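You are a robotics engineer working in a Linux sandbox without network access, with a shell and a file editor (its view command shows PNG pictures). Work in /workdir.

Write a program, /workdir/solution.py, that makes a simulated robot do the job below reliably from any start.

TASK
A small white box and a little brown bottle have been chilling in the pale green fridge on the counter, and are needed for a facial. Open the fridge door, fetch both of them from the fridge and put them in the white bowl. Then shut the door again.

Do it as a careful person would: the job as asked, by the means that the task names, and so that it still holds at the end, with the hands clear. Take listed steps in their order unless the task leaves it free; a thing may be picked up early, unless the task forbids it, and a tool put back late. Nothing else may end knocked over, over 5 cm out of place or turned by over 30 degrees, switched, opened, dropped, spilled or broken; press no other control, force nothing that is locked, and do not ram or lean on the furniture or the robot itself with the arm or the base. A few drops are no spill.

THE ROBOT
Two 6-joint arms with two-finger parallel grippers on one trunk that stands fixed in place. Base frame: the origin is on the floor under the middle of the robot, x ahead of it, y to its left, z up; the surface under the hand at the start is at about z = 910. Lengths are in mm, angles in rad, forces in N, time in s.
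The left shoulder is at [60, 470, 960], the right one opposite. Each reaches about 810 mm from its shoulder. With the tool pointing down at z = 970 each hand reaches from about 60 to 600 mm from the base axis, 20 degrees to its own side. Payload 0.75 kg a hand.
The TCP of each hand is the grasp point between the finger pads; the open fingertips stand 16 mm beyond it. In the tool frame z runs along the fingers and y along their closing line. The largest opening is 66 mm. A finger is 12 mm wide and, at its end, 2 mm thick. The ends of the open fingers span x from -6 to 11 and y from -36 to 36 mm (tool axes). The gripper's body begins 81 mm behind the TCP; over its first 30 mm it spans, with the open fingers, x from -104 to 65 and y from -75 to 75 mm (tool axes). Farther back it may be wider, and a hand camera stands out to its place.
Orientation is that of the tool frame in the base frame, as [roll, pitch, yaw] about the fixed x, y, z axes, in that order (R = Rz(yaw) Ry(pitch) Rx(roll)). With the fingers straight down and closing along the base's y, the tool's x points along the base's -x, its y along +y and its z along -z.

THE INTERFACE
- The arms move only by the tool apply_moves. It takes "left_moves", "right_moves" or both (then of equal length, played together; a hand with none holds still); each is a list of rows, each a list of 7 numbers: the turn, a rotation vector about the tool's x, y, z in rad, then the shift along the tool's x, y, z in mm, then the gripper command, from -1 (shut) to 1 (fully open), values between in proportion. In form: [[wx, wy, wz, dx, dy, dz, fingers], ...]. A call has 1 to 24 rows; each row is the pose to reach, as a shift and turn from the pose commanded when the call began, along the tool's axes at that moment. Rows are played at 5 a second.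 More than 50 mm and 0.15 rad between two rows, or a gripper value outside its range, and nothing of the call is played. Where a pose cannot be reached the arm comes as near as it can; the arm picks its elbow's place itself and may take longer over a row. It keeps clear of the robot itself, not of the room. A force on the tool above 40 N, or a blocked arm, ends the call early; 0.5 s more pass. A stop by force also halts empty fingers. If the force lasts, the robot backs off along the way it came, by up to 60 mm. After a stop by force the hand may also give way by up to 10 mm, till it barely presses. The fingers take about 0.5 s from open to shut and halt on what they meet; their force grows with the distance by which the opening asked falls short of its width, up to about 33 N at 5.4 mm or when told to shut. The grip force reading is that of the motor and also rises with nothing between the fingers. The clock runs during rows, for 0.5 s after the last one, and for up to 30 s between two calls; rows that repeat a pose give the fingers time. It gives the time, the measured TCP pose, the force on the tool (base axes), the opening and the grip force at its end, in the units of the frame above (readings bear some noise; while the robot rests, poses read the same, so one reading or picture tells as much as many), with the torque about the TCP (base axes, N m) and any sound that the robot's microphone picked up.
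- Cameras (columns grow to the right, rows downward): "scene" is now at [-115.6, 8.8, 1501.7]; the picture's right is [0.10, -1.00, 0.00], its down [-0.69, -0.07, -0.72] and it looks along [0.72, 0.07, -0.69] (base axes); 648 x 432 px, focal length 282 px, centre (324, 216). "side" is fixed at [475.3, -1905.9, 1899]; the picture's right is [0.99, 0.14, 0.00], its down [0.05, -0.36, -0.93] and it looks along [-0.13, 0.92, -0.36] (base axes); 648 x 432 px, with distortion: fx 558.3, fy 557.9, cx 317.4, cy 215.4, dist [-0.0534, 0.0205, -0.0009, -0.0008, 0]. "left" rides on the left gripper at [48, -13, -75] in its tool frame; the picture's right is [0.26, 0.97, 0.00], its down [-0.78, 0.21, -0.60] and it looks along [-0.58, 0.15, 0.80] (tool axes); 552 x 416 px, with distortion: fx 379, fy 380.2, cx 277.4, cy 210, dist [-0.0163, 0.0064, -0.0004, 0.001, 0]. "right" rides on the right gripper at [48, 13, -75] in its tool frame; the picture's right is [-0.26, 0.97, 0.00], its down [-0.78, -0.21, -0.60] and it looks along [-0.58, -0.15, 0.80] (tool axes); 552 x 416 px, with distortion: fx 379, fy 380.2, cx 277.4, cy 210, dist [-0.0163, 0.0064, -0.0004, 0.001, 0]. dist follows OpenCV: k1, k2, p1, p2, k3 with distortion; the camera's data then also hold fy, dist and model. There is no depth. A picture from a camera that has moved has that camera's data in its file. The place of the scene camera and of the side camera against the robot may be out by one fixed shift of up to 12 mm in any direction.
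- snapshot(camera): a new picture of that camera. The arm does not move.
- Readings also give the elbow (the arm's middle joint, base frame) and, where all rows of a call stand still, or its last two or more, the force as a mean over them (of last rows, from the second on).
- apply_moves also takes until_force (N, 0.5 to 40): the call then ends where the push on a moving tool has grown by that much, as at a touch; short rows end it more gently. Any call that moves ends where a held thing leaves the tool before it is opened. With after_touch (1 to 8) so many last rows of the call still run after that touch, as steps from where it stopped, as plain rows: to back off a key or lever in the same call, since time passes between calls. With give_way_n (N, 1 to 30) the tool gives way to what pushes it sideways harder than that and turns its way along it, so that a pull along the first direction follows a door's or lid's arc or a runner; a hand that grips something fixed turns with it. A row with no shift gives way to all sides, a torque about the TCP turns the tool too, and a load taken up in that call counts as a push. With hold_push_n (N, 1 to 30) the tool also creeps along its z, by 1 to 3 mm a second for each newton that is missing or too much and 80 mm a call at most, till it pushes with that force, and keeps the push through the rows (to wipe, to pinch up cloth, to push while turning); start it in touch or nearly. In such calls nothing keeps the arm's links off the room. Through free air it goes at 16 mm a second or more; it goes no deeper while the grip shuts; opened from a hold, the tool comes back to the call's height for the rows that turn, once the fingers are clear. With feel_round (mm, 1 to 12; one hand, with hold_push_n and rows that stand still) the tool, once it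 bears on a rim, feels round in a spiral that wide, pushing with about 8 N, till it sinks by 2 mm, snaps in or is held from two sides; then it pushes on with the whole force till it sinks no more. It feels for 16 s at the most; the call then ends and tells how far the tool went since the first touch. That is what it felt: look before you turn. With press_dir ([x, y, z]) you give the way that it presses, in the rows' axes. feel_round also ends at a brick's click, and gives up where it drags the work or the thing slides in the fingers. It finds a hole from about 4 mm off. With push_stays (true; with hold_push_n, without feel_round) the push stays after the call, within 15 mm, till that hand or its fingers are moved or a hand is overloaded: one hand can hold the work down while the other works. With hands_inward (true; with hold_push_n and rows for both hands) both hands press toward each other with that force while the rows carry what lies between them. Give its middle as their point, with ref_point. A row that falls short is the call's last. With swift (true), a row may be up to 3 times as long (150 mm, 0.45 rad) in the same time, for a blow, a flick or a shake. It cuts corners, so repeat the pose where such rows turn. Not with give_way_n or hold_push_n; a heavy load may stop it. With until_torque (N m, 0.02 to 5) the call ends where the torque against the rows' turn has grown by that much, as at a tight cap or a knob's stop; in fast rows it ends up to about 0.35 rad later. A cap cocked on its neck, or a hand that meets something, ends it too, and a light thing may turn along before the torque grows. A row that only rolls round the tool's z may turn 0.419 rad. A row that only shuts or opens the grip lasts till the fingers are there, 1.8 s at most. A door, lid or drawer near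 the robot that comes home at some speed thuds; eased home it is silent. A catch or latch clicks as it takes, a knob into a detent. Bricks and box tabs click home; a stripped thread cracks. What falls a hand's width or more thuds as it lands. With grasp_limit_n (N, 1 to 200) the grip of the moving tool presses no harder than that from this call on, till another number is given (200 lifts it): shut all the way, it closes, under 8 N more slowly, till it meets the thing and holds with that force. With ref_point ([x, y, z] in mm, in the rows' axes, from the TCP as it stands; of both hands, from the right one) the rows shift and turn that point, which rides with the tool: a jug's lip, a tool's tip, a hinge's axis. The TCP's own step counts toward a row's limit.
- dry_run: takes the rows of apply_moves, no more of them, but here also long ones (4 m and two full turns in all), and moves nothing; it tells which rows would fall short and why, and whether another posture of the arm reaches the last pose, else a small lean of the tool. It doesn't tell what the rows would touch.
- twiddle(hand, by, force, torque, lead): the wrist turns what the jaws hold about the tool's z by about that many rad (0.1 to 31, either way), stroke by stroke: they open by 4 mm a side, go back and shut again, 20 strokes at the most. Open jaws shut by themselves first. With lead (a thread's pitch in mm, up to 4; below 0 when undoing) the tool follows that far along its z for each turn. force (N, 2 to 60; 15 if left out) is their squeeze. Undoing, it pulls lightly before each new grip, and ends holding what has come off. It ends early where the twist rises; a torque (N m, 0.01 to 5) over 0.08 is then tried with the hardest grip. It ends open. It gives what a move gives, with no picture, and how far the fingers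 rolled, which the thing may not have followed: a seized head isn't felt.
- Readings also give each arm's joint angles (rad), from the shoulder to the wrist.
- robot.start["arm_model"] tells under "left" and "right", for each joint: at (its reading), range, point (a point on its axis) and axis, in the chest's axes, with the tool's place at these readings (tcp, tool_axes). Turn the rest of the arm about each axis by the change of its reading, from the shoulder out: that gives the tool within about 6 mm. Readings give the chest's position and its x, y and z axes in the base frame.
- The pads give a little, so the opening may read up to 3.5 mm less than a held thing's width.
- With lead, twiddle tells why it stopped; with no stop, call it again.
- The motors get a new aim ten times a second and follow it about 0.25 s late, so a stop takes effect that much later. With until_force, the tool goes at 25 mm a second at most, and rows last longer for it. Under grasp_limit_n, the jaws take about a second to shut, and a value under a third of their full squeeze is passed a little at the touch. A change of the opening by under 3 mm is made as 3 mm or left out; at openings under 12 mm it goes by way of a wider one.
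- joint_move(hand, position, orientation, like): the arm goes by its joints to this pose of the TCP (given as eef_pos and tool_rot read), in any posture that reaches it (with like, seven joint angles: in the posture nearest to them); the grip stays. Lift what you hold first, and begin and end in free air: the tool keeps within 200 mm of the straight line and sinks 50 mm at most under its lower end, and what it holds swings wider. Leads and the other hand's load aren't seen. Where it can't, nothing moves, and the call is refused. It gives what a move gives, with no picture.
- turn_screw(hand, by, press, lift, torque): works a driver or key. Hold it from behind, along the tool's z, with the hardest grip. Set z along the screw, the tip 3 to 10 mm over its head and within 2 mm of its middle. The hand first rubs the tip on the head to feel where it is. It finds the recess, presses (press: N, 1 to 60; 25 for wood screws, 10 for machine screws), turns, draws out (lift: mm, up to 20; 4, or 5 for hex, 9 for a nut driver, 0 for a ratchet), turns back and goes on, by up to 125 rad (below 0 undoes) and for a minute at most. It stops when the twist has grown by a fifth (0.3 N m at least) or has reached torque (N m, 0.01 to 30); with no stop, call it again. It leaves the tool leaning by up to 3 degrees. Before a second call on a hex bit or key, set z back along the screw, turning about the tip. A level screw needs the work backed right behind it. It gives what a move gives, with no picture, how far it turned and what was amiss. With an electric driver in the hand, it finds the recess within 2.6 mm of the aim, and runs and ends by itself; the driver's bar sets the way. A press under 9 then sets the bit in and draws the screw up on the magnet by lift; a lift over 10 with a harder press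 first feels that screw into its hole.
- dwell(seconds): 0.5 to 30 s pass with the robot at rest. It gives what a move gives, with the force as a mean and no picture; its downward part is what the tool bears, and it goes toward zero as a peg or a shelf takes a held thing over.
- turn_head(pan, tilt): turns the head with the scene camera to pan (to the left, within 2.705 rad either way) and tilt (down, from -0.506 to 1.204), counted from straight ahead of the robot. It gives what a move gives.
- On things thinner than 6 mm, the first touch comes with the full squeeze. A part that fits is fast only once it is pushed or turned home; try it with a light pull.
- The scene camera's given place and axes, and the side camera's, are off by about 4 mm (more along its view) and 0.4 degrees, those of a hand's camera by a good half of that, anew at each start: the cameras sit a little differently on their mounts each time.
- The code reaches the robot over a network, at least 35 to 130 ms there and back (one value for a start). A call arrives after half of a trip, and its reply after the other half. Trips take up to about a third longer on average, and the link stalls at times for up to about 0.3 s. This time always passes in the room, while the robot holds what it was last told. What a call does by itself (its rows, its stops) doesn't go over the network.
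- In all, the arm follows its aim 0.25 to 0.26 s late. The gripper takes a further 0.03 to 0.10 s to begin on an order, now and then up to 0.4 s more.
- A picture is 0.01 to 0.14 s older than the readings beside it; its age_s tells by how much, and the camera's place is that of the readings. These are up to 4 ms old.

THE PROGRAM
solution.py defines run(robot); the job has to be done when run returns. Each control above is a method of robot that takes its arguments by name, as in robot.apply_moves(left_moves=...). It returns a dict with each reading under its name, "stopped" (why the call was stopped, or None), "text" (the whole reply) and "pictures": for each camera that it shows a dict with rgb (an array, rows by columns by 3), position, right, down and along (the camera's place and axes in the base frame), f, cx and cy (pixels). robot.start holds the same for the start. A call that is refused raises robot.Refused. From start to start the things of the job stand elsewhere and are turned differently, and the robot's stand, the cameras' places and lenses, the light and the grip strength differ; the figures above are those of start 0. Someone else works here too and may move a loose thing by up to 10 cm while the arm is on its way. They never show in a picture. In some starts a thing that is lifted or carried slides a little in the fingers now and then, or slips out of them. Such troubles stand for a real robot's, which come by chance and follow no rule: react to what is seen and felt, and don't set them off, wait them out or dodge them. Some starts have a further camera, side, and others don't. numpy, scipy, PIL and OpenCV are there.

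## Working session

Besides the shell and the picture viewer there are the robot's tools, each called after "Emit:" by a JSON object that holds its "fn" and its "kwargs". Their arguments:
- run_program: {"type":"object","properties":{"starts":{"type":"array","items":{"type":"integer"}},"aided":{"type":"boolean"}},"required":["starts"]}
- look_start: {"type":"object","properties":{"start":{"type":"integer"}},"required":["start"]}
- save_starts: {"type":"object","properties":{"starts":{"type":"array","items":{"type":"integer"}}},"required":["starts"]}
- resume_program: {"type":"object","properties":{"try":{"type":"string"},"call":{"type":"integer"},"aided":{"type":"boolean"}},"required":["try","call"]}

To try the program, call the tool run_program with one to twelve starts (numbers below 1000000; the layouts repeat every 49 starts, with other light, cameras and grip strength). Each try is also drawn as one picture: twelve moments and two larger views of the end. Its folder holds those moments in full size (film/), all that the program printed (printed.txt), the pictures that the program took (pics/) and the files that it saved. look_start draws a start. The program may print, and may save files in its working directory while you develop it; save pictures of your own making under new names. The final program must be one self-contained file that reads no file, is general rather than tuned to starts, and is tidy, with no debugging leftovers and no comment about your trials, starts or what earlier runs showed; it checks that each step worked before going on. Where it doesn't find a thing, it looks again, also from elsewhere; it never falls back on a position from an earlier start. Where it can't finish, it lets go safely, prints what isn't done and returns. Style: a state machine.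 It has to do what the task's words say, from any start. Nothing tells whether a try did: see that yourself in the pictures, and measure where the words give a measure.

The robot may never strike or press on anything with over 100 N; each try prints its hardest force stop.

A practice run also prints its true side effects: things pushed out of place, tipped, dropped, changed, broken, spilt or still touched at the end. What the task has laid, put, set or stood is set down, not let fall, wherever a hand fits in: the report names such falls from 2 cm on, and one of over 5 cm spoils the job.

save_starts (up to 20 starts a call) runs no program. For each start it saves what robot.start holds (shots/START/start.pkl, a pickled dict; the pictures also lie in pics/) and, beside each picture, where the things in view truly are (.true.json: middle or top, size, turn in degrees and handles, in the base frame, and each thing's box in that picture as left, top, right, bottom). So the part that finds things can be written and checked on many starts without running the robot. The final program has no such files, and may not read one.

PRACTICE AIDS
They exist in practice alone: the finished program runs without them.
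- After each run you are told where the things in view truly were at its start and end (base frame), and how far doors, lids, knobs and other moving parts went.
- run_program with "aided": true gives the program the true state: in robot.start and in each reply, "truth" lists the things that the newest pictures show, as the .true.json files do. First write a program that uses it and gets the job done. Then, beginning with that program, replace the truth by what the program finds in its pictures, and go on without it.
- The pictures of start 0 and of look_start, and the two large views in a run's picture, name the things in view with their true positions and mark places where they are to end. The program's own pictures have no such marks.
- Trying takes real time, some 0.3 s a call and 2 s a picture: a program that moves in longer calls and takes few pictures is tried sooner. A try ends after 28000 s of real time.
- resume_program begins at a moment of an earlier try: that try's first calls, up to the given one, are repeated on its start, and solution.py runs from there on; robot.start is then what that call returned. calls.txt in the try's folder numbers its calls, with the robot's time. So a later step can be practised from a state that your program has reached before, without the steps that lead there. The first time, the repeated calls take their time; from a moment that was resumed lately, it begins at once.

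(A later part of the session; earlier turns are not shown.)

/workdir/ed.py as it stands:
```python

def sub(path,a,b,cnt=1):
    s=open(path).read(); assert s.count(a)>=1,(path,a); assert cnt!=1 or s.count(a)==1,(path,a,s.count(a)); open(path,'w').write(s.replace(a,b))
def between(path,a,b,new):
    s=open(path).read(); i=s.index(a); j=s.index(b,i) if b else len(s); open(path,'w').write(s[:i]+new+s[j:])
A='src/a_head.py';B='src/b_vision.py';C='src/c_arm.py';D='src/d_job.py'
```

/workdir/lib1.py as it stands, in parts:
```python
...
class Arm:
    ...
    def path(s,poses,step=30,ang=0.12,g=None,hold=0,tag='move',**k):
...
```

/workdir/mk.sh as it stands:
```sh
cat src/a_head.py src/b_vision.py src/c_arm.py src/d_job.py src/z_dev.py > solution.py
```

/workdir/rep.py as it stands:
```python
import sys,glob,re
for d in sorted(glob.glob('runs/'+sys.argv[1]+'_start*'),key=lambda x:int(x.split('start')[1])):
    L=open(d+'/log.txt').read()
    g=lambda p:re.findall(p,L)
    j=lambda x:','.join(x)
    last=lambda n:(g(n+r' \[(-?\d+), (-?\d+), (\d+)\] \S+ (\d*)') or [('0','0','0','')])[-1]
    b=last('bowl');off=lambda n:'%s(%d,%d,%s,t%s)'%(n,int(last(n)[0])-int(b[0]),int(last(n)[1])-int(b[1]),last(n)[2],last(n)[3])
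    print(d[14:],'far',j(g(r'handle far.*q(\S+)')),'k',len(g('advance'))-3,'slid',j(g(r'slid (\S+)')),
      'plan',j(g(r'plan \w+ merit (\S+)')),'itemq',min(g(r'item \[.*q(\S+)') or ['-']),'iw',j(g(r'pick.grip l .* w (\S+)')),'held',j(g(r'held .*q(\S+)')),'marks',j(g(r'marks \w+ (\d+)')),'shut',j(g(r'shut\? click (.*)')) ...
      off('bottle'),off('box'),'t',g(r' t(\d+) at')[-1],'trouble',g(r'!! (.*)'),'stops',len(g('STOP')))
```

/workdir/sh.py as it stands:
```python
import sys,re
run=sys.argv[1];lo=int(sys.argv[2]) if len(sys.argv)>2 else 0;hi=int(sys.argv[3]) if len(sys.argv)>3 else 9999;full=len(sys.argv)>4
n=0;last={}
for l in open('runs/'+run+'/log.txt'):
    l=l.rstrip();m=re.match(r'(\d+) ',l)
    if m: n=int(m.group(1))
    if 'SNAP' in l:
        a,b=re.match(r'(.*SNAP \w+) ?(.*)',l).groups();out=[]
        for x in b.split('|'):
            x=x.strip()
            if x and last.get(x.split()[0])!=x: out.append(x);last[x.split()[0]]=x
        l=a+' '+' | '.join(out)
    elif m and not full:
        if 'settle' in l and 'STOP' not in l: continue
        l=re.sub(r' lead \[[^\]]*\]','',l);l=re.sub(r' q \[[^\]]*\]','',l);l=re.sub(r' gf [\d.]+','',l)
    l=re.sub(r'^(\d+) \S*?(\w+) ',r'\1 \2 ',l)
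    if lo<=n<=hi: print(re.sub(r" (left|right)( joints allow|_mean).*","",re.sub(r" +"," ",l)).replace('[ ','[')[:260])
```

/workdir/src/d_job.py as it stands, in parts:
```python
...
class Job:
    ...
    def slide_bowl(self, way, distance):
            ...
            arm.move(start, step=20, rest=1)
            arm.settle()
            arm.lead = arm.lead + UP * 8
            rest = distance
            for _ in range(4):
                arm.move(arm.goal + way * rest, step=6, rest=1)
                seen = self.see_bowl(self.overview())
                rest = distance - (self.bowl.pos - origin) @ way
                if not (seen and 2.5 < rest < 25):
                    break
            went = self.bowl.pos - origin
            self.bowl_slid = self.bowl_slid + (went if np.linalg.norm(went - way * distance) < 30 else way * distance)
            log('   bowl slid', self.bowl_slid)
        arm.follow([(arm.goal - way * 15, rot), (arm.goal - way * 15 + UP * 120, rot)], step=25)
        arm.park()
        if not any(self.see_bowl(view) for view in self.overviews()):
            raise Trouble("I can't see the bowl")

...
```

View /workdir/runs/033_start124/film.png

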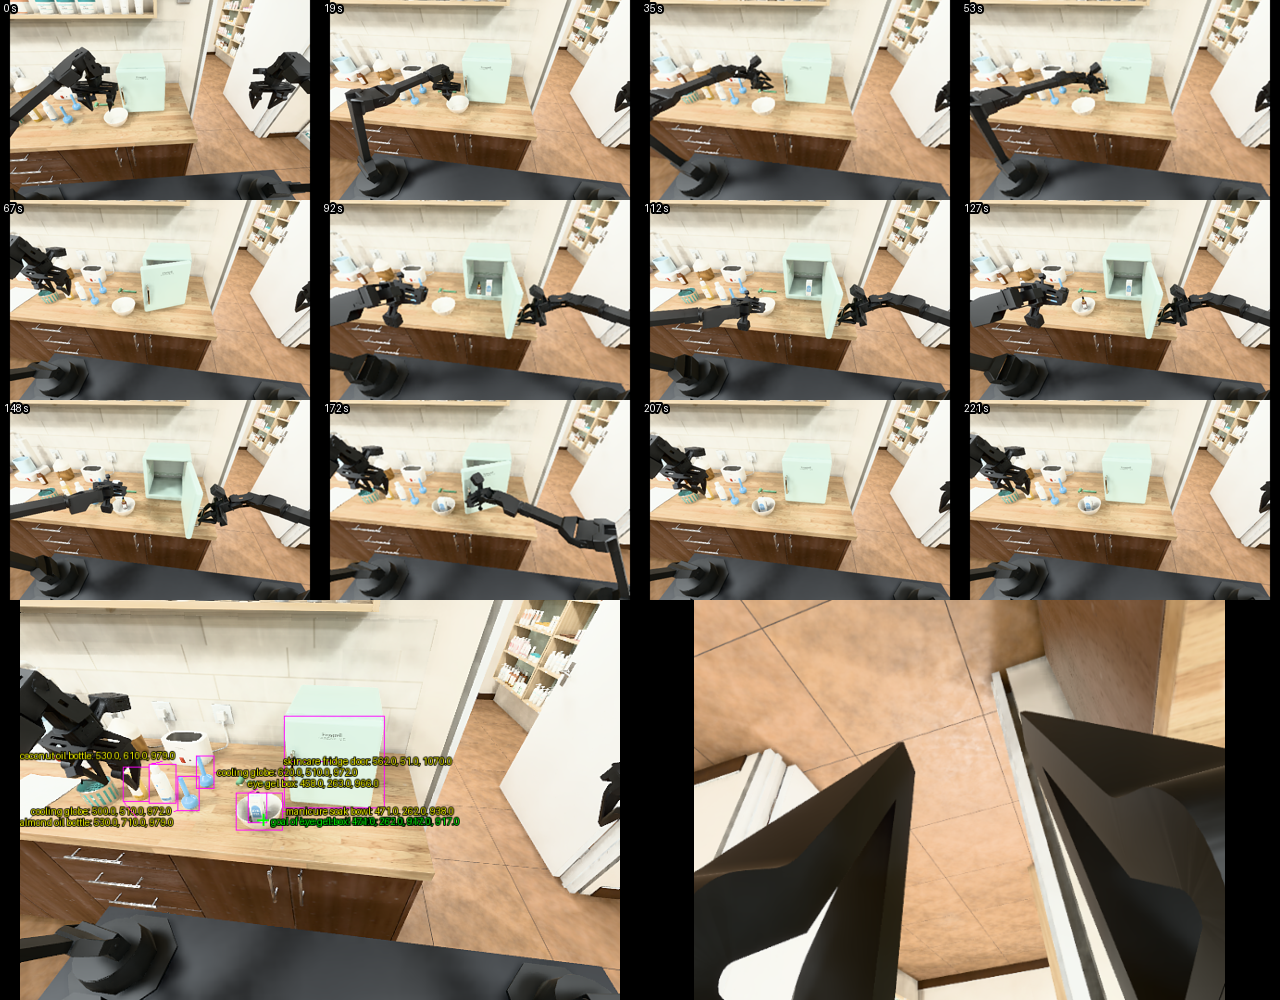

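```bash
cd /workdir; cat > /tmp/e.py <<'E'
import sys; sys.path.insert(0,'/workdir')
from ed import *
sub(D,"if not (seen and 2.5 < rest < 25):","if not (seen and 2.5 < rest < 35):")
sub(D,"""            self.bowl_slid = self.bowl_slid + (went if np.linalg.norm(went - way * distance) < 30 else way * distance)
""","""            pushed = way * np.clip(went @ way, 0, distance)
            self.bowl_slid = self.bowl_slid + (went if np.linalg.norm(went - pushed) < 30 else pushed)
""")
E
python3 /tmp/e.py && sh mk.sh; python3 -c "print([(s,s%49) for s in (147,148,151,155,161,164,166,173,175,180,187,195)])"
```

```text
[(147, 0), (148, 1), (151, 4), (155, 8), (161, 14), (164, 17), (166, 19), (173, 26), (175, 28), (180, 33), (187, 40), (195, 48)]
```

Emit:
{"fn": "run_program", "kwargs": {"starts": [147,148,151,155,161,164,166,173,175,180,187,195], "aided": true}}

```text
start 147: the program ran to its end; ended at 176 s after 147 calls; force stops 0; side effects: none; picture: runs/034_start147/film.png
truly, at the start (base frame, mm): skincare fridge door middle [463.0, -49.0, 1070.0], turned to 0.0 degrees (shut 0.0, open 115.0); manicure soak bowl middle [364.0, 211.0, 938.0], turned 3.0 degrees; cooling globe middle [400.0, 410.0, 972.0], turned 90.0 degrees; skincare fridge middle [620.0, -50.0, 1065.0], turned -90.0 degrees; jade roller middle [550.0, 233.0, 918.0], turned 180.0 degrees; jade roller stone middle [550.0, 295.0, 921.0], turned to 1.6 degrees (shut 0.0, open 360.0); cooling globe middle [520.0, 410.0, 972.0], turned 90.0 degrees
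truly, at the end (base frame, mm): skincare fridge door middle [461.0, -48.0, 1070.0], turned to 0.0 degrees (shut 0.0, open 115.0); lavender oil bottle middle [383.0, 199.0, 960.0], turned 91.0 degrees; manicure soak bowl middle [364.0, 211.0, 938.0], turned 3.0 degrees; eye gel box middle [348.0, 208.0, 966.0], turned 82.0 degrees; coconut oil bottle middle [430.0, 510.0, 979.0], turned -90.0 degrees; cooling globe middle [400.0, 410.0, 972.0], turned 90.0 degrees; almond oil bottle middle [430.0, 610.0, 979.0], turned -90.0 degrees; cooling globe middle [520.0, 410.0, 972.0], turned 90.0 degrees; teal wax pot middle [400.0, 730.0, 954.0], turned 90.0 degrees; jade roller stone middle [550.0, 295.0, 921.0], turned to 1.6 degrees (shut 0.0, open 360.0)
truly, parts that move: skincare fridge door turns from 0 (shut) to 115 (open) degrees: 0 at the start, 0 to 95.1 on the way, 0 at the end; jade roller stone turns from 0 (shut) to 360 (open) degrees: 1.6 at the start, 1.6 to 1.6 on the way, 1.6 at the end; skincare fridge power switch turns from -10 (shut) to 10 (open) degrees: -10 at the start, -10 to -10 on the way, -10 at the end; massage oil warmer power switch turns from -10 (shut) to 10 (open) degrees: -10 at the start, -10 to -10 on the way, -10 at the end
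Both are in the bowl and the door is shut.

start 148: the program ran to its end; ended at 196 s after 167 calls; force stops 0; side effects: none; picture: runs/034_start148/film.png
truly, at the start (base frame, mm): skincare fridge door middle [513.0, 1.0, 1070.0], turned to 0.0 degrees (shut 0.0, open 115.0); manicure soak bowl middle [487.0, 298.0, 938.0], turned -177.0 degrees; cooling globe middle [450.0, 460.0, 972.0], turned 90.0 degrees; jade roller middle [600.0, 283.0, 918.0], turned 180.0 degrees; jade roller stone middle [600.0, 345.0, 921.0], turned to 1.6 degrees (shut 0.0, open 360.0); skincare fridge middle [670.0, 0.0, 1065.0], turned -90.0 degrees
truly, at the end (base frame, mm): skincare fridge door middle [512.0, 4.0, 1070.0], turned to 0.0 degrees (shut 0.0, open 115.0); lavender oil bottle middle [504.0, 302.0, 960.0], turned 92.0 degrees; manicure soak bowl middle [487.0, 298.0, 938.0], turned -177.0 degrees; eye gel box middle [468.0, 298.0, 966.0], turned 95.0 degrees; cooling globe middle [450.0, 460.0, 972.0], turned 90.0 degrees; coconut oil bottle middle [480.0, 560.0, 979.0], turned -90.0 degrees; almond oil bottle middle [480.0, 660.0, 979.0], turned -90.0 degrees; cooling globe middle [570.0, 460.0, 972.0], turned 90.0 degrees
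truly, parts that move: skincare fridge door turns from 0 (shut) to 115 (open) degrees: 0 at the start, 0 to 94.7 on the way, 0 at the end; jade roller stone turns from 0 (shut) to 360 (open) degrees: 1.6 at the start, 1.6 to 1.6 on the way, 1.6 at the end; massage oil warmer power switch turns from -10 (shut) to 10 (open) degrees: -10 at the start, -10 to -10 on the way, -10 at the end; skincare fridge power switch turns from -10 (shut) to 10 (open) degrees: -10 at the start, -10 to -10 on the way, -10 at the end
Both are in the bowl and the door is shut.

start 151: the program ran to its end; ended at 188 s after 163 calls; force stops 0; side effects: none; picture: runs/034_start151/film.png
truly, at the start (base frame, mm): skincare fridge door middle [513.0, 51.0, 1070.0], turned to 0.0 degrees (shut 0.0, open 115.0); manicure soak bowl middle [412.0, 376.0, 938.0], turned 51.0 degrees; cooling globe middle [450.0, 510.0, 972.0], turned 90.0 degrees; jade roller middle [600.0, 333.0, 918.0], turned 180.0 degrees; jade roller stone middle [600.0, 395.0, 921.0], turned to 1.6 degrees (shut 0.0, open 360.0)
truly, at the end (base frame, mm): skincare fridge door middle [512.0, 53.0, 1070.0], turned to 0.0 degrees (shut 0.0, open 115.0); lavender oil bottle middle [434.0, 377.0, 960.0], turned 116.0 degrees; manicure soak bowl middle [412.0, 376.0, 938.0], turned 51.0 degrees; eye gel box middle [390.0, 372.0, 966.0], turned 100.0 degrees; cooling globe middle [450.0, 510.0, 972.0], turned 90.0 degrees; coconut oil bottle middle [480.0, 610.0, 979.0], turned -90.0 degrees; cooling globe middle [570.0, 510.0, 972.0], turned 90.0 degrees; almond oil bottle middle [480.0, 710.0, 979.0], turned -90.0 degrees; jade roller stone middle [600.0, 395.0, 921.0], turned to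 1.6 degrees (shut 0.0, open 360.0)
truly, parts that move: skincare fridge door turns from 0 (shut) to 115 (open) degrees: 0 at the start, 0 to 94.1 on the way, 0 at the end; jade roller stone turns from 0 (shut) to 360 (open) degrees: 1.6 at the start, 1.6 to 1.6 on the way, 1.6 at the end; massage oil warmer power switch turns from -10 (shut) to 10 (open) degrees: -10 at the start, -10 to -10 on the way, -10 at the end
Both are in the bowl and the door is shut.

start 155: the program ran to its end; ended at 214 s after 177 calls; force stops 0; side effects: none; picture: runs/034_start155/film.png
truly, at the start (base frame, mm): skincare fridge door middle [563.0, 51.0, 1070.0], turned to 0.0 degrees (shut 0.0, open 115.0); manicure soak bowl middle [520.0, 339.0, 938.0], turned 76.0 degrees
truly, at the end (base frame, mm): skincare fridge door middle [561.0, 52.0, 1070.0], turned to 0.0 degrees (shut 0.0, open 115.0); manicure soak bowl middle [520.0, 339.0, 938.0], turned 76.0 degrees; eye gel box middle [498.0, 335.0, 966.0], turned 102.0 degrees; cooling globe middle [500.0, 510.0, 972.0], turned 90.0 degrees; coconut oil bottle middle [530.0, 610.0, 979.0], turned -90.0 degrees; almond oil bottle middle [530.0, 710.0, 979.0], turned -90.0 degrees; cooling globe middle [620.0, 510.0, 972.0], turned 90.0 degrees
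truly, parts that move: skincare fridge door turns from 0 (shut) to 115 (open) degrees: 0 at the start, 0 to 95.8 on the way, 0 at the end; jade roller stone turns from 0 (shut) to 360 (open) degrees: 1.6 at the start, 1.6 to 1.6 on the way, 1.6 at the end; massage oil warmer power switch turns from -10 (shut) to 10 (open) degrees: -10 at the start, -10 to -10 on the way, -10 at the end
Both are in the bowl and the door is shut.

start 161: the program ran to its end; ended at 168 s after 143 calls; force stops 0; side effects: none; picture: runs/034_start161/film.png
truly, at the start (base frame, mm): skincare fridge door middle [513.0, -49.0, 1070.0], turned to 0.0 degrees (shut 0.0, open 115.0); manicure soak bowl middle [420.0, 167.0, 938.0], turned -175.0 degrees; skincare fridge power switch middle [580.0, -189.0, 960.0], turned to -10.0 degrees (shut -10.0, open 10.0); cooling globe middle [450.0, 410.0, 972.0], turned 90.0 degrees; skincare fridge middle [670.0, -50.0, 1065.0], turned -90.0 degrees; jade roller middle [600.0, 233.0, 918.0], turned 180.0 degrees
truly, at the end (base frame, mm): skincare fridge door middle [512.0, -50.0, 1070.0], turned to 0.0 degrees (shut 0.0, open 115.0); lavender oil bottle middle [439.0, 153.0, 961.0], turned 90.0 degrees; manicure soak bowl middle [420.0, 167.0, 938.0], turned -175.0 degrees; eye gel box middle [399.0, 162.0, 966.0], turned 96.0 degrees; cooling globe middle [450.0, 410.0, 972.0], turned 90.0 degrees; coconut oil bottle middle [480.0, 510.0, 979.0], turned -90.0 degrees; almond oil bottle middle [480.0, 610.0, 979.0], turned -90.0 degrees; cooling globe middle [570.0, 410.0, 972.0], turned 90.0 degrees; teal wax pot middle [450.0, 730.0, 954.0], turned 90.0 degrees
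truly, parts that move: skincare fridge door turns from 0 (shut) to 115 (open) degrees: 0 at the start, 0 to 96.8 on the way, 0 at the end; skincare fridge power switch turns from -10 (shut) to 10 (open) degrees: -10 at the start, -10 to -10 on the way, -10 at the end; jade roller stone turns from 0 (shut) to 360 (open) degrees: 1.6 at the start, 1.6 to 1.6 on the way, 1.6 at the end
Both are in the bowl and the door is shut.

start 164: the program ran to its end; ended at 212 s after 172 calls; force stops 0; side effects: none; picture: runs/034_start164/film.png
truly, at the start (base frame, mm): skincare fridge door middle [563.0, 1.0, 1070.0], turned to 0.0 degrees (shut 0.0, open 115.0); manicure soak bowl middle [404.0, 213.0, 938.0], turned 94.0 degrees; skincare fridge power switch middle [630.0, -139.0, 960.0], turned to -10.0 degrees (shut -10.0, open 10.0)
truly, at the end (base frame, mm): skincare fridge door middle [562.0, 2.0, 1070.0], turned to 0.0 degrees (shut 0.0, open 115.0); lavender oil bottle middle [420.0, 208.0, 961.0], turned 93.0 degrees; manicure soak bowl middle [404.0, 213.0, 938.0], turned 94.0 degrees; eye gel box middle [385.0, 219.0, 966.0], turned 99.0 degrees; cooling globe middle [500.0, 460.0, 972.0], turned 90.0 degrees; coconut oil bottle middle [530.0, 560.0, 979.0], turned -90.0 degrees; almond oil bottle middle [530.0, 660.0, 979.0], turned -90.0 degrees; cooling globe middle [620.0, 460.0, 972.0], turned 90.0 degrees
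truly, parts that move: skincare fridge door turns from 0 (shut) to 115 (open) degrees: 0 at the start, 0 to 96.4 on the way, 0 at the end; skincare fridge power switch turns from -10 (shut) to 10 (open) degrees: -10 at the start, -10 to -10 on the way, -10 at the end; jade roller stone turns from 0 (shut) to 360 (open) degrees: 1.6 at the start, 1.6 to 1.6 on the way, 1.6 at the end
Both are in the bowl and the door is shut.

start 166: the program ran to its end; ended at 191 s after 165 calls; force stops 0; side effects: none; picture: runs/034_start166/film.png
truly, at the start (base frame, mm): skincare fridge door middle [463.0, 51.0, 1070.0], turned to 0.0 degrees (shut 0.0, open 115.0); manicure soak bowl middle [385.0, 372.0, 938.0], turned 128.0 degrees; jade roller middle [550.0, 333.0, 918.0], turned 180.0 degrees; cooling globe middle [400.0, 510.0, 972.0], turned 90.0 degrees; skincare fridge middle [620.0, 50.0, 1065.0], turned -90.0 degrees; jade roller stone middle [550.0, 395.0, 921.0], turned to 1.6 degrees (shut 0.0, open 360.0)
truly, at the end (base frame, mm): skincare fridge door middle [461.0, 55.0, 1070.0], turned to 0.0 degrees (shut 0.0, open 115.0); lavender oil bottle middle [403.0, 374.0, 960.0], turned 115.0 degrees; manicure soak bowl middle [385.0, 372.0, 938.0], turned 128.0 degrees; eye gel box middle [371.0, 369.0, 966.0], turned 100.0 degrees; cooling globe middle [400.0, 510.0, 972.0], turned 90.0 degrees; coconut oil bottle middle [430.0, 610.0, 979.0], turned -90.0 degrees; cooling globe middle [520.0, 510.0, 972.0], turned 90.0 degrees; almond oil bottle middle [430.0, 710.0, 979.0], turned -90.0 degrees; jade roller stone middle [550.0, 395.0, 921.0], turned to 1.6 degrees (shut 0.0, open 360.0); jade roller middle [550.0,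 333.0, 918.0], turned 180.0 degrees
truly, parts that move: skincare fridge door turns from 0 (shut) to 115 (open) degrees: 0 at the start, 0 to 96.4 on the way, 0 at the end; jade roller stone turns from 0 (shut) to 360 (open) degrees: 1.6 at the start, 1.6 to 1.6 on the way, 1.6 at the end; massage oil warmer power switch turns from -10 (shut) to 10 (open) degrees: -10 at the start, -10 to -10 on the way, -10 at the end
Both are in the bowl and the door is shut.

start 173: the program ran to its end; ended at 223 s after 192 calls; force stops 0; side effects: none; picture: runs/034_start173/film.png
truly, at the start (base frame, mm): skincare fridge door middle [563.0, 51.0, 1070.0], turned to 0.0 degrees (shut 0.0, open 115.0); manicure soak bowl middle [487.0, 214.0, 938.0], turned 103.0 degrees; cooling globe middle [500.0, 510.0, 972.0], turned 90.0 degrees
truly, at the end (base frame, mm): skincare fridge door middle [562.0, 50.0, 1070.0], turned to 0.0 degrees (shut 0.0, open 115.0); lavender oil bottle middle [498.0, 239.0, 960.0], turned 104.0 degrees; manicure soak bowl middle [479.0, 233.0, 938.0], turned 98.0 degrees; eye gel box middle [462.0, 232.0, 966.0], turned 88.0 degrees; cooling globe middle [500.0, 510.0, 972.0], turned 90.0 degrees; coconut oil bottle middle [530.0, 610.0, 979.0], turned -90.0 degrees; almond oil bottle middle [530.0, 710.0, 979.0], turned -90.0 degrees; cooling globe middle [620.0, 510.0, 972.0], turned 90.0 degrees
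truly, parts that move: skincare fridge door turns from 0 (shut) to 115 (open) degrees: 0 at the start, 0 to 95 on the way, 0 at the end; jade roller stone turns from 0 (shut) to 360 (open) degrees: 1.6 at the start, 1.6 to 1.6 on the way, 1.6 at the end; skincare fridge power switch turns from -10 (shut) to 10 (open) degrees: -10 at the start, -10 to -10 on the way, -10 at the end; massage oil warmer power switch turns from -10 (shut) to 10 (open) degrees: -10 at the start, -10 to -10 on the way, -10 at the end
Both are in the bowl and the door is shut.

start 175: the program ran to its end; ended at 169 s after 145 calls; force stops 1, the hardest at 40 N; side effects: none; picture: runs/034_start175/film.png
truly, at the start (base frame, mm): skincare fridge door middle [463.0, -49.0, 1070.0], turned to 0.0 degrees (shut 0.0, open 115.0); manicure soak bowl middle [296.0, 196.0, 938.0], turned 24.0 degrees; skincare fridge power switch middle [530.0, -189.0, 960.0], turned to -10.0 degrees (shut -10.0, open 10.0); skincare fridge middle [620.0, -50.0, 1065.0], turned -90.0 degrees; jade roller middle [550.0, 233.0, 918.0], turned 180.0 degrees; cooling globe middle [400.0, 410.0, 972.0], turned 90.0 degrees; jade roller stone middle [550.0, 295.0, 921.0], turned to 1.6 degrees (shut 0.0, open 360.0)
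truly, at the end (base frame, mm): skincare fridge door middle [462.0, -48.0, 1070.0], turned to 0.0 degrees (shut 0.0, open 115.0); lavender oil bottle middle [315.0, 189.0, 960.0], turned 83.0 degrees; manicure soak bowl middle [296.0, 196.0, 938.0], turned 24.0 degrees; eye gel box middle [275.0, 207.0, 966.0], turned 67.0 degrees; coconut oil bottle middle [430.0, 510.0, 979.0], turned -90.0 degrees; cooling globe middle [400.0, 410.0, 972.0], turned 90.0 degrees; almond oil bottle middle [430.0, 610.0, 979.0], turned -90.0 degrees; cooling globe middle [520.0, 410.0, 972.0], turned 90.0 degrees; teal wax pot middle [400.0, 730.0, 954.0], turned 90.0 degrees; jade roller stone middle [550.0, 295.0, 921.0], turned to 1.6 degrees (shut 0.0, open 360.0); skincare fridge power switch middle [529.0, -189.0, 960.0], turned to -10.0 degrees (shut -10.0, open 10.0)
truly, parts that move: skincare fridge door turns from 0 (shut) to 115 (open) degrees: 0 at the start, 0 to 98.9 on the way, 0 at the end; skincare fridge power switch turns from -10 (shut) to 10 (open) degrees: -10 at the start, -10 to -10 on the way, -10 at the end; jade roller stone turns from 0 (shut) to 360 (open) degrees: 1.6 at the start, 1.6 to 1.6 on the way, 1.6 at the end; massage oil warmer power switch turns from -10 (shut) to 10 (open) degrees: -10 at the start, -10 to -10 on the way, -10 at the end
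Both are in the bowl and the door is shut.

start 180: the program ran to its end; ended at 191 s after 162 calls; force stops 0; side effects: none; picture: runs/034_start180/film.png
truly, at the start (base frame, mm): skincare fridge door middle [513.0, 1.0, 1070.0], turned to 0.0 degrees (shut 0.0, open 115.0); manicure soak bowl middle [375.0, 282.0, 938.0], turned 41.0 degrees
truly, at the end (base frame, mm): skincare fridge door middle [512.0, 2.0, 1070.0], turned to 0.0 degrees (shut 0.0, open 115.0); lavender oil bottle middle [393.0, 295.0, 960.0], turned 65.0 degrees; manicure soak bowl middle [374.0, 283.0, 938.0], turned 42.0 degrees; eye gel box middle [353.0, 286.0, 966.0], turned 88.0 degrees; cooling globe middle [450.0, 460.0, 972.0], turned 90.0 degrees; coconut oil bottle middle [480.0, 560.0, 979.0], turned -90.0 degrees; almond oil bottle middle [480.0, 660.0, 979.0], turned -90.0 degrees; cooling globe middle [570.0, 460.0, 972.0], turned 90.0 degrees; jade roller stone middle [600.0, 345.0, 921.0], turned to 1.6 degrees (shut 0.0, open 360.0)
truly, parts that move: skincare fridge door turns from 0 (shut) to 115 (open) degrees: 0 at the start, 0 to 96.5 on the way, 0 at the end; jade roller stone turns from 0 (shut) to 360 (open) degrees: 1.6 at the start, 1.6 to 1.6 on the way, 1.6 at the end; skincare fridge power switch turns from -10 (shut) to 10 (open) degrees: -10 at the start, -10 to -10 on the way, -10 at the end; massage oil warmer power switch turns from -10 (shut) to 10 (open) degrees: -10 at the start, -10 to -10 on the way, -10 at the end
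Both are in the bowl and the door is shut.

start 187: the program ran to its end; ended at 218 s after 178 calls; force stops 0; side effects: none; picture: runs/034_start187/film.png
truly, at the start (base frame, mm): skincare fridge door middle [563.0, 51.0, 1070.0], turned to 0.0 degrees (shut 0.0, open 115.0); manicure soak bowl middle [482.0, 227.0, 938.0], turned 106.0 degrees; cooling globe middle [500.0, 510.0, 972.0], turned 90.0 degrees
truly, at the end (base frame, mm): skincare fridge door middle [562.0, 51.0, 1070.0], turned to 0.0 degrees (shut 0.0, open 115.0); lavender oil bottle middle [490.0, 243.0, 960.0], turned 99.0 degrees; manicure soak bowl middle [472.0, 248.0, 938.0], turned 103.0 degrees; eye gel box middle [455.0, 244.0, 966.0], turned 87.0 degrees; cooling globe middle [500.0, 510.0, 972.0], turned 90.0 degrees; coconut oil bottle middle [530.0, 610.0, 979.0], turned -90.0 degrees; almond oil bottle middle [530.0, 710.0, 979.0], turned -90.0 degrees; cooling globe middle [620.0, 510.0, 972.0], turned 90.0 degrees
truly, parts that move: skincare fridge door turns from 0 (shut) to 115 (open) degrees: 0 at the start, 0 to 97 on the way, 0 at the end; jade roller stone turns from 0 (shut) to 360 (open) degrees: 1.6 at the start, 1.6 to 1.6 on the way, 1.6 at the end; massage oil warmer power switch turns from -10 (shut) to 10 (open) degrees: -10 at the start, -10 to -10 on the way, -10 at the end; skincare fridge power switch turns from -10 (shut) to 10 (open) degrees: -10 at the start, -10 to -10 on the way, -10 at the end
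Both are in the bowl and the door is shut.

start 195: the program ran to its end; ended at 215 s after 189 calls; force stops 0; side effects: none; picture: runs/034_start195/film.png
truly, at the start (base frame, mm): skincare fridge door middle [563.0, 51.0, 1070.0], turned to 0.0 degrees (shut 0.0, open 115.0); manicure soak bowl middle [463.0, 212.0, 938.0], turned -107.0 degrees
truly, at the end (base frame, mm): skincare fridge door middle [562.0, 51.0, 1070.0], turned to 0.0 degrees (shut 0.0, open 115.0); lavender oil bottle middle [465.0, 246.0, 961.0], turned 111.0 degrees; manicure soak bowl middle [449.0, 245.0, 938.0], turned -108.0 degrees; eye gel box middle [432.0, 248.0, 966.0], turned 87.0 degrees; cooling globe middle [500.0, 510.0, 972.0], turned 90.0 degrees; coconut oil bottle middle [530.0, 610.0, 979.0], turned -90.0 degrees; almond oil bottle middle [530.0, 710.0, 979.0], turned -90.0 degrees; cooling globe middle [620.0, 510.0, 972.0], turned 90.0 degrees
truly, parts that move: skincare fridge door turns from 0 (shut) to 115 (open) degrees: 0 at the start, 0 to 94.9 on the way, 0 at the end; jade roller stone turns from 0 (shut) to 360 (open) degrees: 1.6 at the start, 1.6 to 1.6 on the way, 1.6 at the end
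Both are in the bowl and the door is shut.
```

```bash
cd /workdir; cp -r src src_034; python3 rep.py 034 | cut -c1-260; python3 sh.py 034_start175 | grep -B8 -A6 STOP | cut -c1-200
```

```text
147 far 0.76,0.85 k 10 slid 0.1 plan 7.1,10.9 itemq 0.64 iw 12.2,35.9 held 0.53,0.45,0.70,0.68 marks 1277,1666 shut True angle 0.1 bottle(19,-12,960,t) box(-16,-3,966,t) t 176 trouble [] stops 0
148 far 0.82,0.91,0.97 k 9 slid 91.6 plan 6.1,15.3 itemq 0.57 iw 12.2,35.8 held 0.48,0.46,0.72,0.65 marks 1223,1767 shut True angle -0.0 bottle(17,4,960,t) box(-19,0,966,t) t 196 trouble [] stops 0
151 far 0.79,0.88,0.96 k 11 slid 0.5 plan 7.4,15.7 itemq 0.59 iw 18.9,35.1 held 0.56,0.54,0.65,0.59 marks 1769,1610 shut True angle -0.2 bottle(22,1,960,t) box(-22,-4,966,t) t 188 trouble [] stops 0
155 far 0.83,0.78,0.97 k 13 slid 0.3 plan 7.4,15.5 itemq 0.58 iw 12.2,35.7 held 0.55,0.52,0.73,0.67 marks 1750,1889 shut True angle -0.1 bottle(8,1,960,t) box(-22,-4,966,t) t 214 trouble [] stops 0
161 far 0.76,0.95 k 11 slid 1.2 plan 4.5,8.2 itemq 0.65 iw 12.0,41.9 held 0.47,0.44,0.38,0.48 marks 1148,1103 shut True angle 3.3 bottle(19,-14,961,t) box(-21,-5,966,t) t 168 trouble [] stops 0
164 far 0.80,0.94,0.95 k 13 slid 118.0 plan 6.0,10.0 itemq 0.66 iw 12.1,40.7 held 0.49,0.46,0.69,0.63 marks 1242,1354 shut True angle -0.3 bottle(16,-5,961,t) box(-19,6,966,t) t 212 trouble [] stops 0
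166 far 0.82,0.82,0.96 k 12 slid 0.6 plan 7.1,15.3 itemq 0.65 iw 12.0,35.2 held 0.50,0.44,0.78,0.66 marks 1487,1887 shut True angle 0.2 bottle(18,2,960,t) box(-14,-3,966,t) t 191 trouble [] stops 0
173 far 0.83,0.79,0.86 k 10 slid [-15.9,0.3,[-7.5 plan 5.9,15.6 itemq 0.60 iw 11.2,36.6 held 0.53,0.48,0.67,0.65 marks 1373,1803 shut True angle -1.8 bottle(19,6,960,t) box(-17,-1,966,t) t 223 trouble [] stops 0
175 far 0.73,0.91 k 8 slid 0.1 plan 7.0,13.7 itemq 0.64 iw 11.6,35.8 held 0.56,0.48,0.48,0.49 marks 2436,1366 shut True angle -0.1 bottle(19,-7,960,t) box(-21,11,966,t) t 169 trouble [] stops 1
180 far 0.81,0.93,0.95 k 11 slid 0.1 plan 7.1,15.3 itemq 0.60 iw 11.6,35.6 held 0.51,0.46,0.69,0.70 marks 1328,1463 shut True angle 0.1 bottle(19,12,960,t) box(-21,3,966,t) t 191 trouble [] stops 0
187 far 0.77,0.75,0.97 k 12 slid [-13.8,15.2 plan 6.3,15.4 itemq 0.59 iw 11.9,35.4 held 0.49,0.46,0.69,0.64 marks 1285,1885 shut True angle 0.5 bottle(18,-5,960,t) box(-17,-4,966,t) t 217 trouble [] stops 0
195 far 0.83,0.73,0.94 k 17 slid [-14.3,0.4 plan 7.1,14.9 itemq 0.59 iw 12.0,36.6 held 0.48,0.42,0.68,0.68 marks 1344,1767 shut True angle 0.1 bottle(16,1,961,t) box(-17,3,966,t) t 215 trouble [] stops 0
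128 travel l t146 at [278.1 294.2 1195.4] err [-1.9 -5.8 -4.6] F [-0.3 -2.3 -6.5] w 65.6
129 overview SNAP scene 
 see_bowl [306.8 197.3 910. ] q0.98 s0.70
 see_cabinet [627.3 -49.4 910. ] -0.9 q0.85 s0.53
== clear_way
 lack -63.9
== shut_door
130 joint_move l t148 at [259.1 449.5 1201.3] err [-20.9 149.5 1.3] F [-5.9 -0.4 -11.3] w 65.6
131 grip r t150 at [217.8 -244.3 1056.7] err [-4.8 1.5 3.5] F [-0.1 -0.4 0.8] w 11.6 STOP stopped in row 2 (right hand): the force on the tool passed its limit at 40 N (the readings are from after the
 anchor [-3.8 1.3 0. ] shift [1.6 -15.5 -7.4] angle 95.9
132 swing r t152 at [226. -114. 1043.2] err [-2.2 -3.7 -10. ] F [-4.9 -8.8 0.4] w 11.1
133 swing r t154 at [306.9 -6.8 1042.7] err [-0.7 -4.8 -10.4] F [-2.1 -13.5 0.7] w 9.5
134 swing r t156 at [407.6 40. 1042.5] err [1.1 -3.8 -10.4] F [-5.8 -17.9 -0.3] w 9.2
135 press_home r t157 at [413.7 41.2 1042.4] err [0.9 -3.8 -10.5] F [-5.3 -18.6 -1.2] w 9.2
136 press_home r t158 at [418.9 42. 1042.3] err [1.1 -3.9 -10.6] F [-6. -18. -0.2] w 9.2
```

```bash
cd /workdir; cat x4.py; python3 rep.py 025 | cut -c1-400; python3 rep.py 024 | cut -c1-400
```

```text
class Job(Job):
    def carry(self, poses, step):
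        seed = int(abs(self.robot.start['left_eef_pos'][0] * 10 + self.robot.start['right_eef_pos'][1] * 10))
        name, where = SCEN[seed % len(SCEN)]
        for pose in poses:
            key = (self.item.name, self.tries[self.item.name])
            self.cnt = getattr(self, 'cnt', Counter()); self.cnt[key] += 1
            k, frac = where
            if key == (name, 1) and self.cnt[key] == k:
                arm = self.left
                log('   INJECT drop', name, where)
                mid = arm.goal + (pose[0] - arm.goal) * frac
                arm.try_follow([(mid, arm.goal_rot)], step=step)
                if name == 'bottle':
                    arm.try_follow([(mid, turn(arm.goal_rot[:, 1], 14 if seed % 3 else -14) @ arm.goal_rot @ spin(12 * (seed % 5 - 2)))], step=step)
                arm.try_follow([(mid + unit(pose[0] - mid + 1e-3) * 40, arm.goal_rot)], step=step, opening=60)
                arm.try_follow([(arm.goal + UP * 25 - flat(arm.goal_rot[:, 2]) * 25, arm.goal_rot)]); arm.grip(0)
            _Job.carry(self, [pose], step)
SCEN = [(n, w) for n in ('bottle', 'box') for w in ((2, 0.8), (3, 0.5), (3, 0.9), (5, 0.4))]
0 far 0.91 k 9 slid 2.8 plan 7.4,-16.1,11.1 itemq 0.59 iw 11.7,15.0,35.4 held 0.44,0.45,0.49,0.74,0.65 marks 0,2275,2546 shut True angle -0.6 bottle(22,-3,960,t) box(-15,1,966,t) t 204 trouble ['place: the bottle slipped out of the fingers'] stops 0
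9 far 0.95 k 11 slid 0.7 plan 6.0,15.3,8.4,-3.5,-5.2,-0.8,-25.6,13.5 itemq 0.35 iw 11.2,35.5,38.1 held 0.51,0.44,0.69,0.69,0.64,0.65 marks 1876,0,0,0,0,0,0,0 shut  bottle(-22,16,951,t58) box(100,-34,955,t128) t 310 trouble ['place: the box slipped out of the fingers', "place: I don't see the box in the bowl", "pick: the box isn't where it seemed to be", "pick: the box isn't where it seemed to be",
12 far 0.93,0.94 k 8 slid 0.0 plan 6.9,-4.0,-1.1,9.0 itemq 0.37 iw 12.0,14.7,43.5 held 0.46,0.50,0.44,0.47,0.43,0.51,0.40,0.37,0.39,0.48,0.76,0.68 marks 0,1,0,0,0,0,1167 shut False angle 2.3,False angle -6.8 bottle(-7,-201,924,t90) box(19,-2,966,t) t 440 trouble ['lift: the bottle slipped out of the fingers', 'place: the left arm was stopped: stopped in row 9 (left hand): the force on the tool pas
13 far 0.85 k 9 slid 3.6 plan 9.0,15.1,-5.7,8.2,-0.3,-12.4,-33.6,9.5 itemq 0.26 iw 11.8,35.2,32.8 held 0.53,0.48,0.59,0.67,0.67 marks 1853,0,0,0,0,0,0,0 shut  bottle(-4,-42,955,t50) box(90,-60,957,t52) t 305 trouble ['lift: the box slipped out of the fingers', "place: I don't see the box in the bowl", "pick: the box isn't where it seemed to be", "pick: the box isn't where it seemed to be", 'pick: 
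14 far 0.77 k 11 slid 0.0 plan 5.8,8.3,6.6,-22.1,-17.4,6.6,-100.0,15.7 itemq 0.42 iw 12.3,34.8 held 0.50,0.46 marks 2353,0,0,0,0,0,0 shut  bottle(18,-15,961,t) box(22,-257,928,t90) t 286 trouble ['lift: the box slipped out of the fingers', "pick: the box isn't where it seemed to be", 'pick: the hand has no room to take the box', 'pick: the hand has no room to take the box', "pick: the box isn't wh
18 far 0.96 k 17 slid 0.3 plan 6.3,15.1,7.5 itemq 0.56 iw 13.0,35.7,36.2 held 0.54,0.45,0.68,0.61 marks 2140,0,6353 shut True angle 0.5 bottle(21,-6,961,t) box(-16,0,966,t) t 222 trouble ['lift: the box slipped out of the fingers'] stops 1
20 far 0.83,0.92,0.95,0.92 k 37 slid 0.2,0.3,2.0,0.0 plan  itemq - iw  held  marks  shut  bottle(-365,-318,0,t) box(-365,-318,0,t) t 210 trouble ['open_door: the right arm was stopped: stopped in row 5 (right hand): the force on the tool passed its limit at 40 N (the readings are from after the stop); the commanded pose is now the measured one', 'open_door: the right arm was stopped: stopped in ro
23 far 0.81 k 11 slid 0.0 plan 7.6,7.7,-6.7,9.6 itemq 0.57 iw 10.9,15.0,14.7,41.0 held 0.51,0.53,0.69,0.69 marks 0,0,1885,1834 shut True angle -0.6 bottle(15,-4,960,t) box(-17,-3,966,t) t 257 trouble ['lift: the bottle slipped out of the fingers', 'place: the bottle slipped out of the fingers'] stops 2
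0 far 0.93 k 10 slid 3.0 plan 7.0,-9.1,14.8,0.5,14.6,6.3,14.8,11.2 itemq 0.29 iw 11.7,11.2,9.9,11.2,35.7 held 0.46,0.41,0.41,0.42,0.41,0.44,0.68,0.64 marks 0,0,0,0,0,0,0,0,0,2094 shut True angle -0.4 bottle(60,-87,957,t) box(23,-2,966,t) t 362 trouble ['place: the bottle slipped out of the fingers', "pick: the bottle isn't where it seemed to be", "place: I don't see the bottle in the bowl", "pick:
1 far 0.77 k 11 slid 8.9 plan 7.7,14.6,15.4 itemq 0.57 iw 11.4,14.0,35.4 held 0.53,0.46,0.77,0.64 marks 0,2036,1802 shut True angle 1.1 bottle(12,3,960,t) box(-18,-1,966,t) t 206 trouble ['lift: the bottle slipped out of the fingers'] stops 0
2 far 0.95 k 9 slid 0.2 plan 6.2,15.7,11.9 itemq 0.55 iw 11.8,14.4,34.6 held 0.51,0.51,0.72,0.61 marks 0,2253,2353 shut True angle 1.1 bottle(25,4,960,t) box(-13,7,966,t) t 214 trouble ['lift: the bottle slipped out of the fingers'] stops 0
3 far 0.96 k 10 slid 0.0 plan 7.9,15.6,11.3 itemq 0.60 iw 11.9,12.2,34.6 held 0.56,0.51,0.66,0.68 marks 0,2026,1584 shut True angle 0.0 bottle(18,-9,960,t) box(-16,5,966,t) t 207 trouble ['lift: the bottle slipped out of the fingers'] stops 0
9 far 0.96 k 10 slid 0.7 plan 6.3,15.3,-0.5 itemq 0.62 iw 10.5,35.4,35.9 held 0.52,0.45 marks 2108,0 shut  bottle(26,-4,960,t) box(83,-99,926,t90) t 217 trouble ['place: the box slipped out of the fingers', 'lift: it found no way there; nothing moved', 'lift: it found no way there; nothing moved', 'lift: it found no way there; nothing moved', 'lift: it found no way there; nothing moved', 'put_back
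11 far 0.80 k 9 slid 1.0 plan 6.6,15.4,5.7 itemq 0.54 iw 11.9,36.0,36.4 held 0.50,0.45,0.53,0.40 marks 2090,0,5227 shut True angle -0.1 bottle(14,0,960,t) box(-52,14,979,t67) t 214 trouble ['lift: the box slipped out of the fingers'] stops 0
13 far 0.86 k 10 slid 0.3 plan 9.8,15.2,2.7,6.0,-5.9,-45.8,15.6,15.9 itemq 0.44 iw 18.8,38.2 held 0.51,0.48 marks 2011,0,0,0,0,0,0 shut False angle 0.8 bottle(18,-8,961,t) box(150,-160,928,t90) t 277 trouble ['lift: the box slipped out of the fingers', 'pick: the left arm was stopped: stopped in row 5 (left hand): the force on the tool passed its limit at 40 N (the readings are from after the stop
22 far 0.93 k 8 slid 0.4 plan 6.6,14.4,15.2 itemq 0.54 iw 12.4,36.2,35.6 held 0.54,0.45,0.57,0.61 marks 1740,7838 shut True angle 0.3 bottle(17,-6,960,t) box(-15,7,966,t) t 190 trouble ['lift: the box slipped out of the fingers'] stops 0
```

```bash
cd /workdir; sh mk.sh; cat x4.py >> solution.py; python3 -c "import solution"
```

```text
(no output)
```

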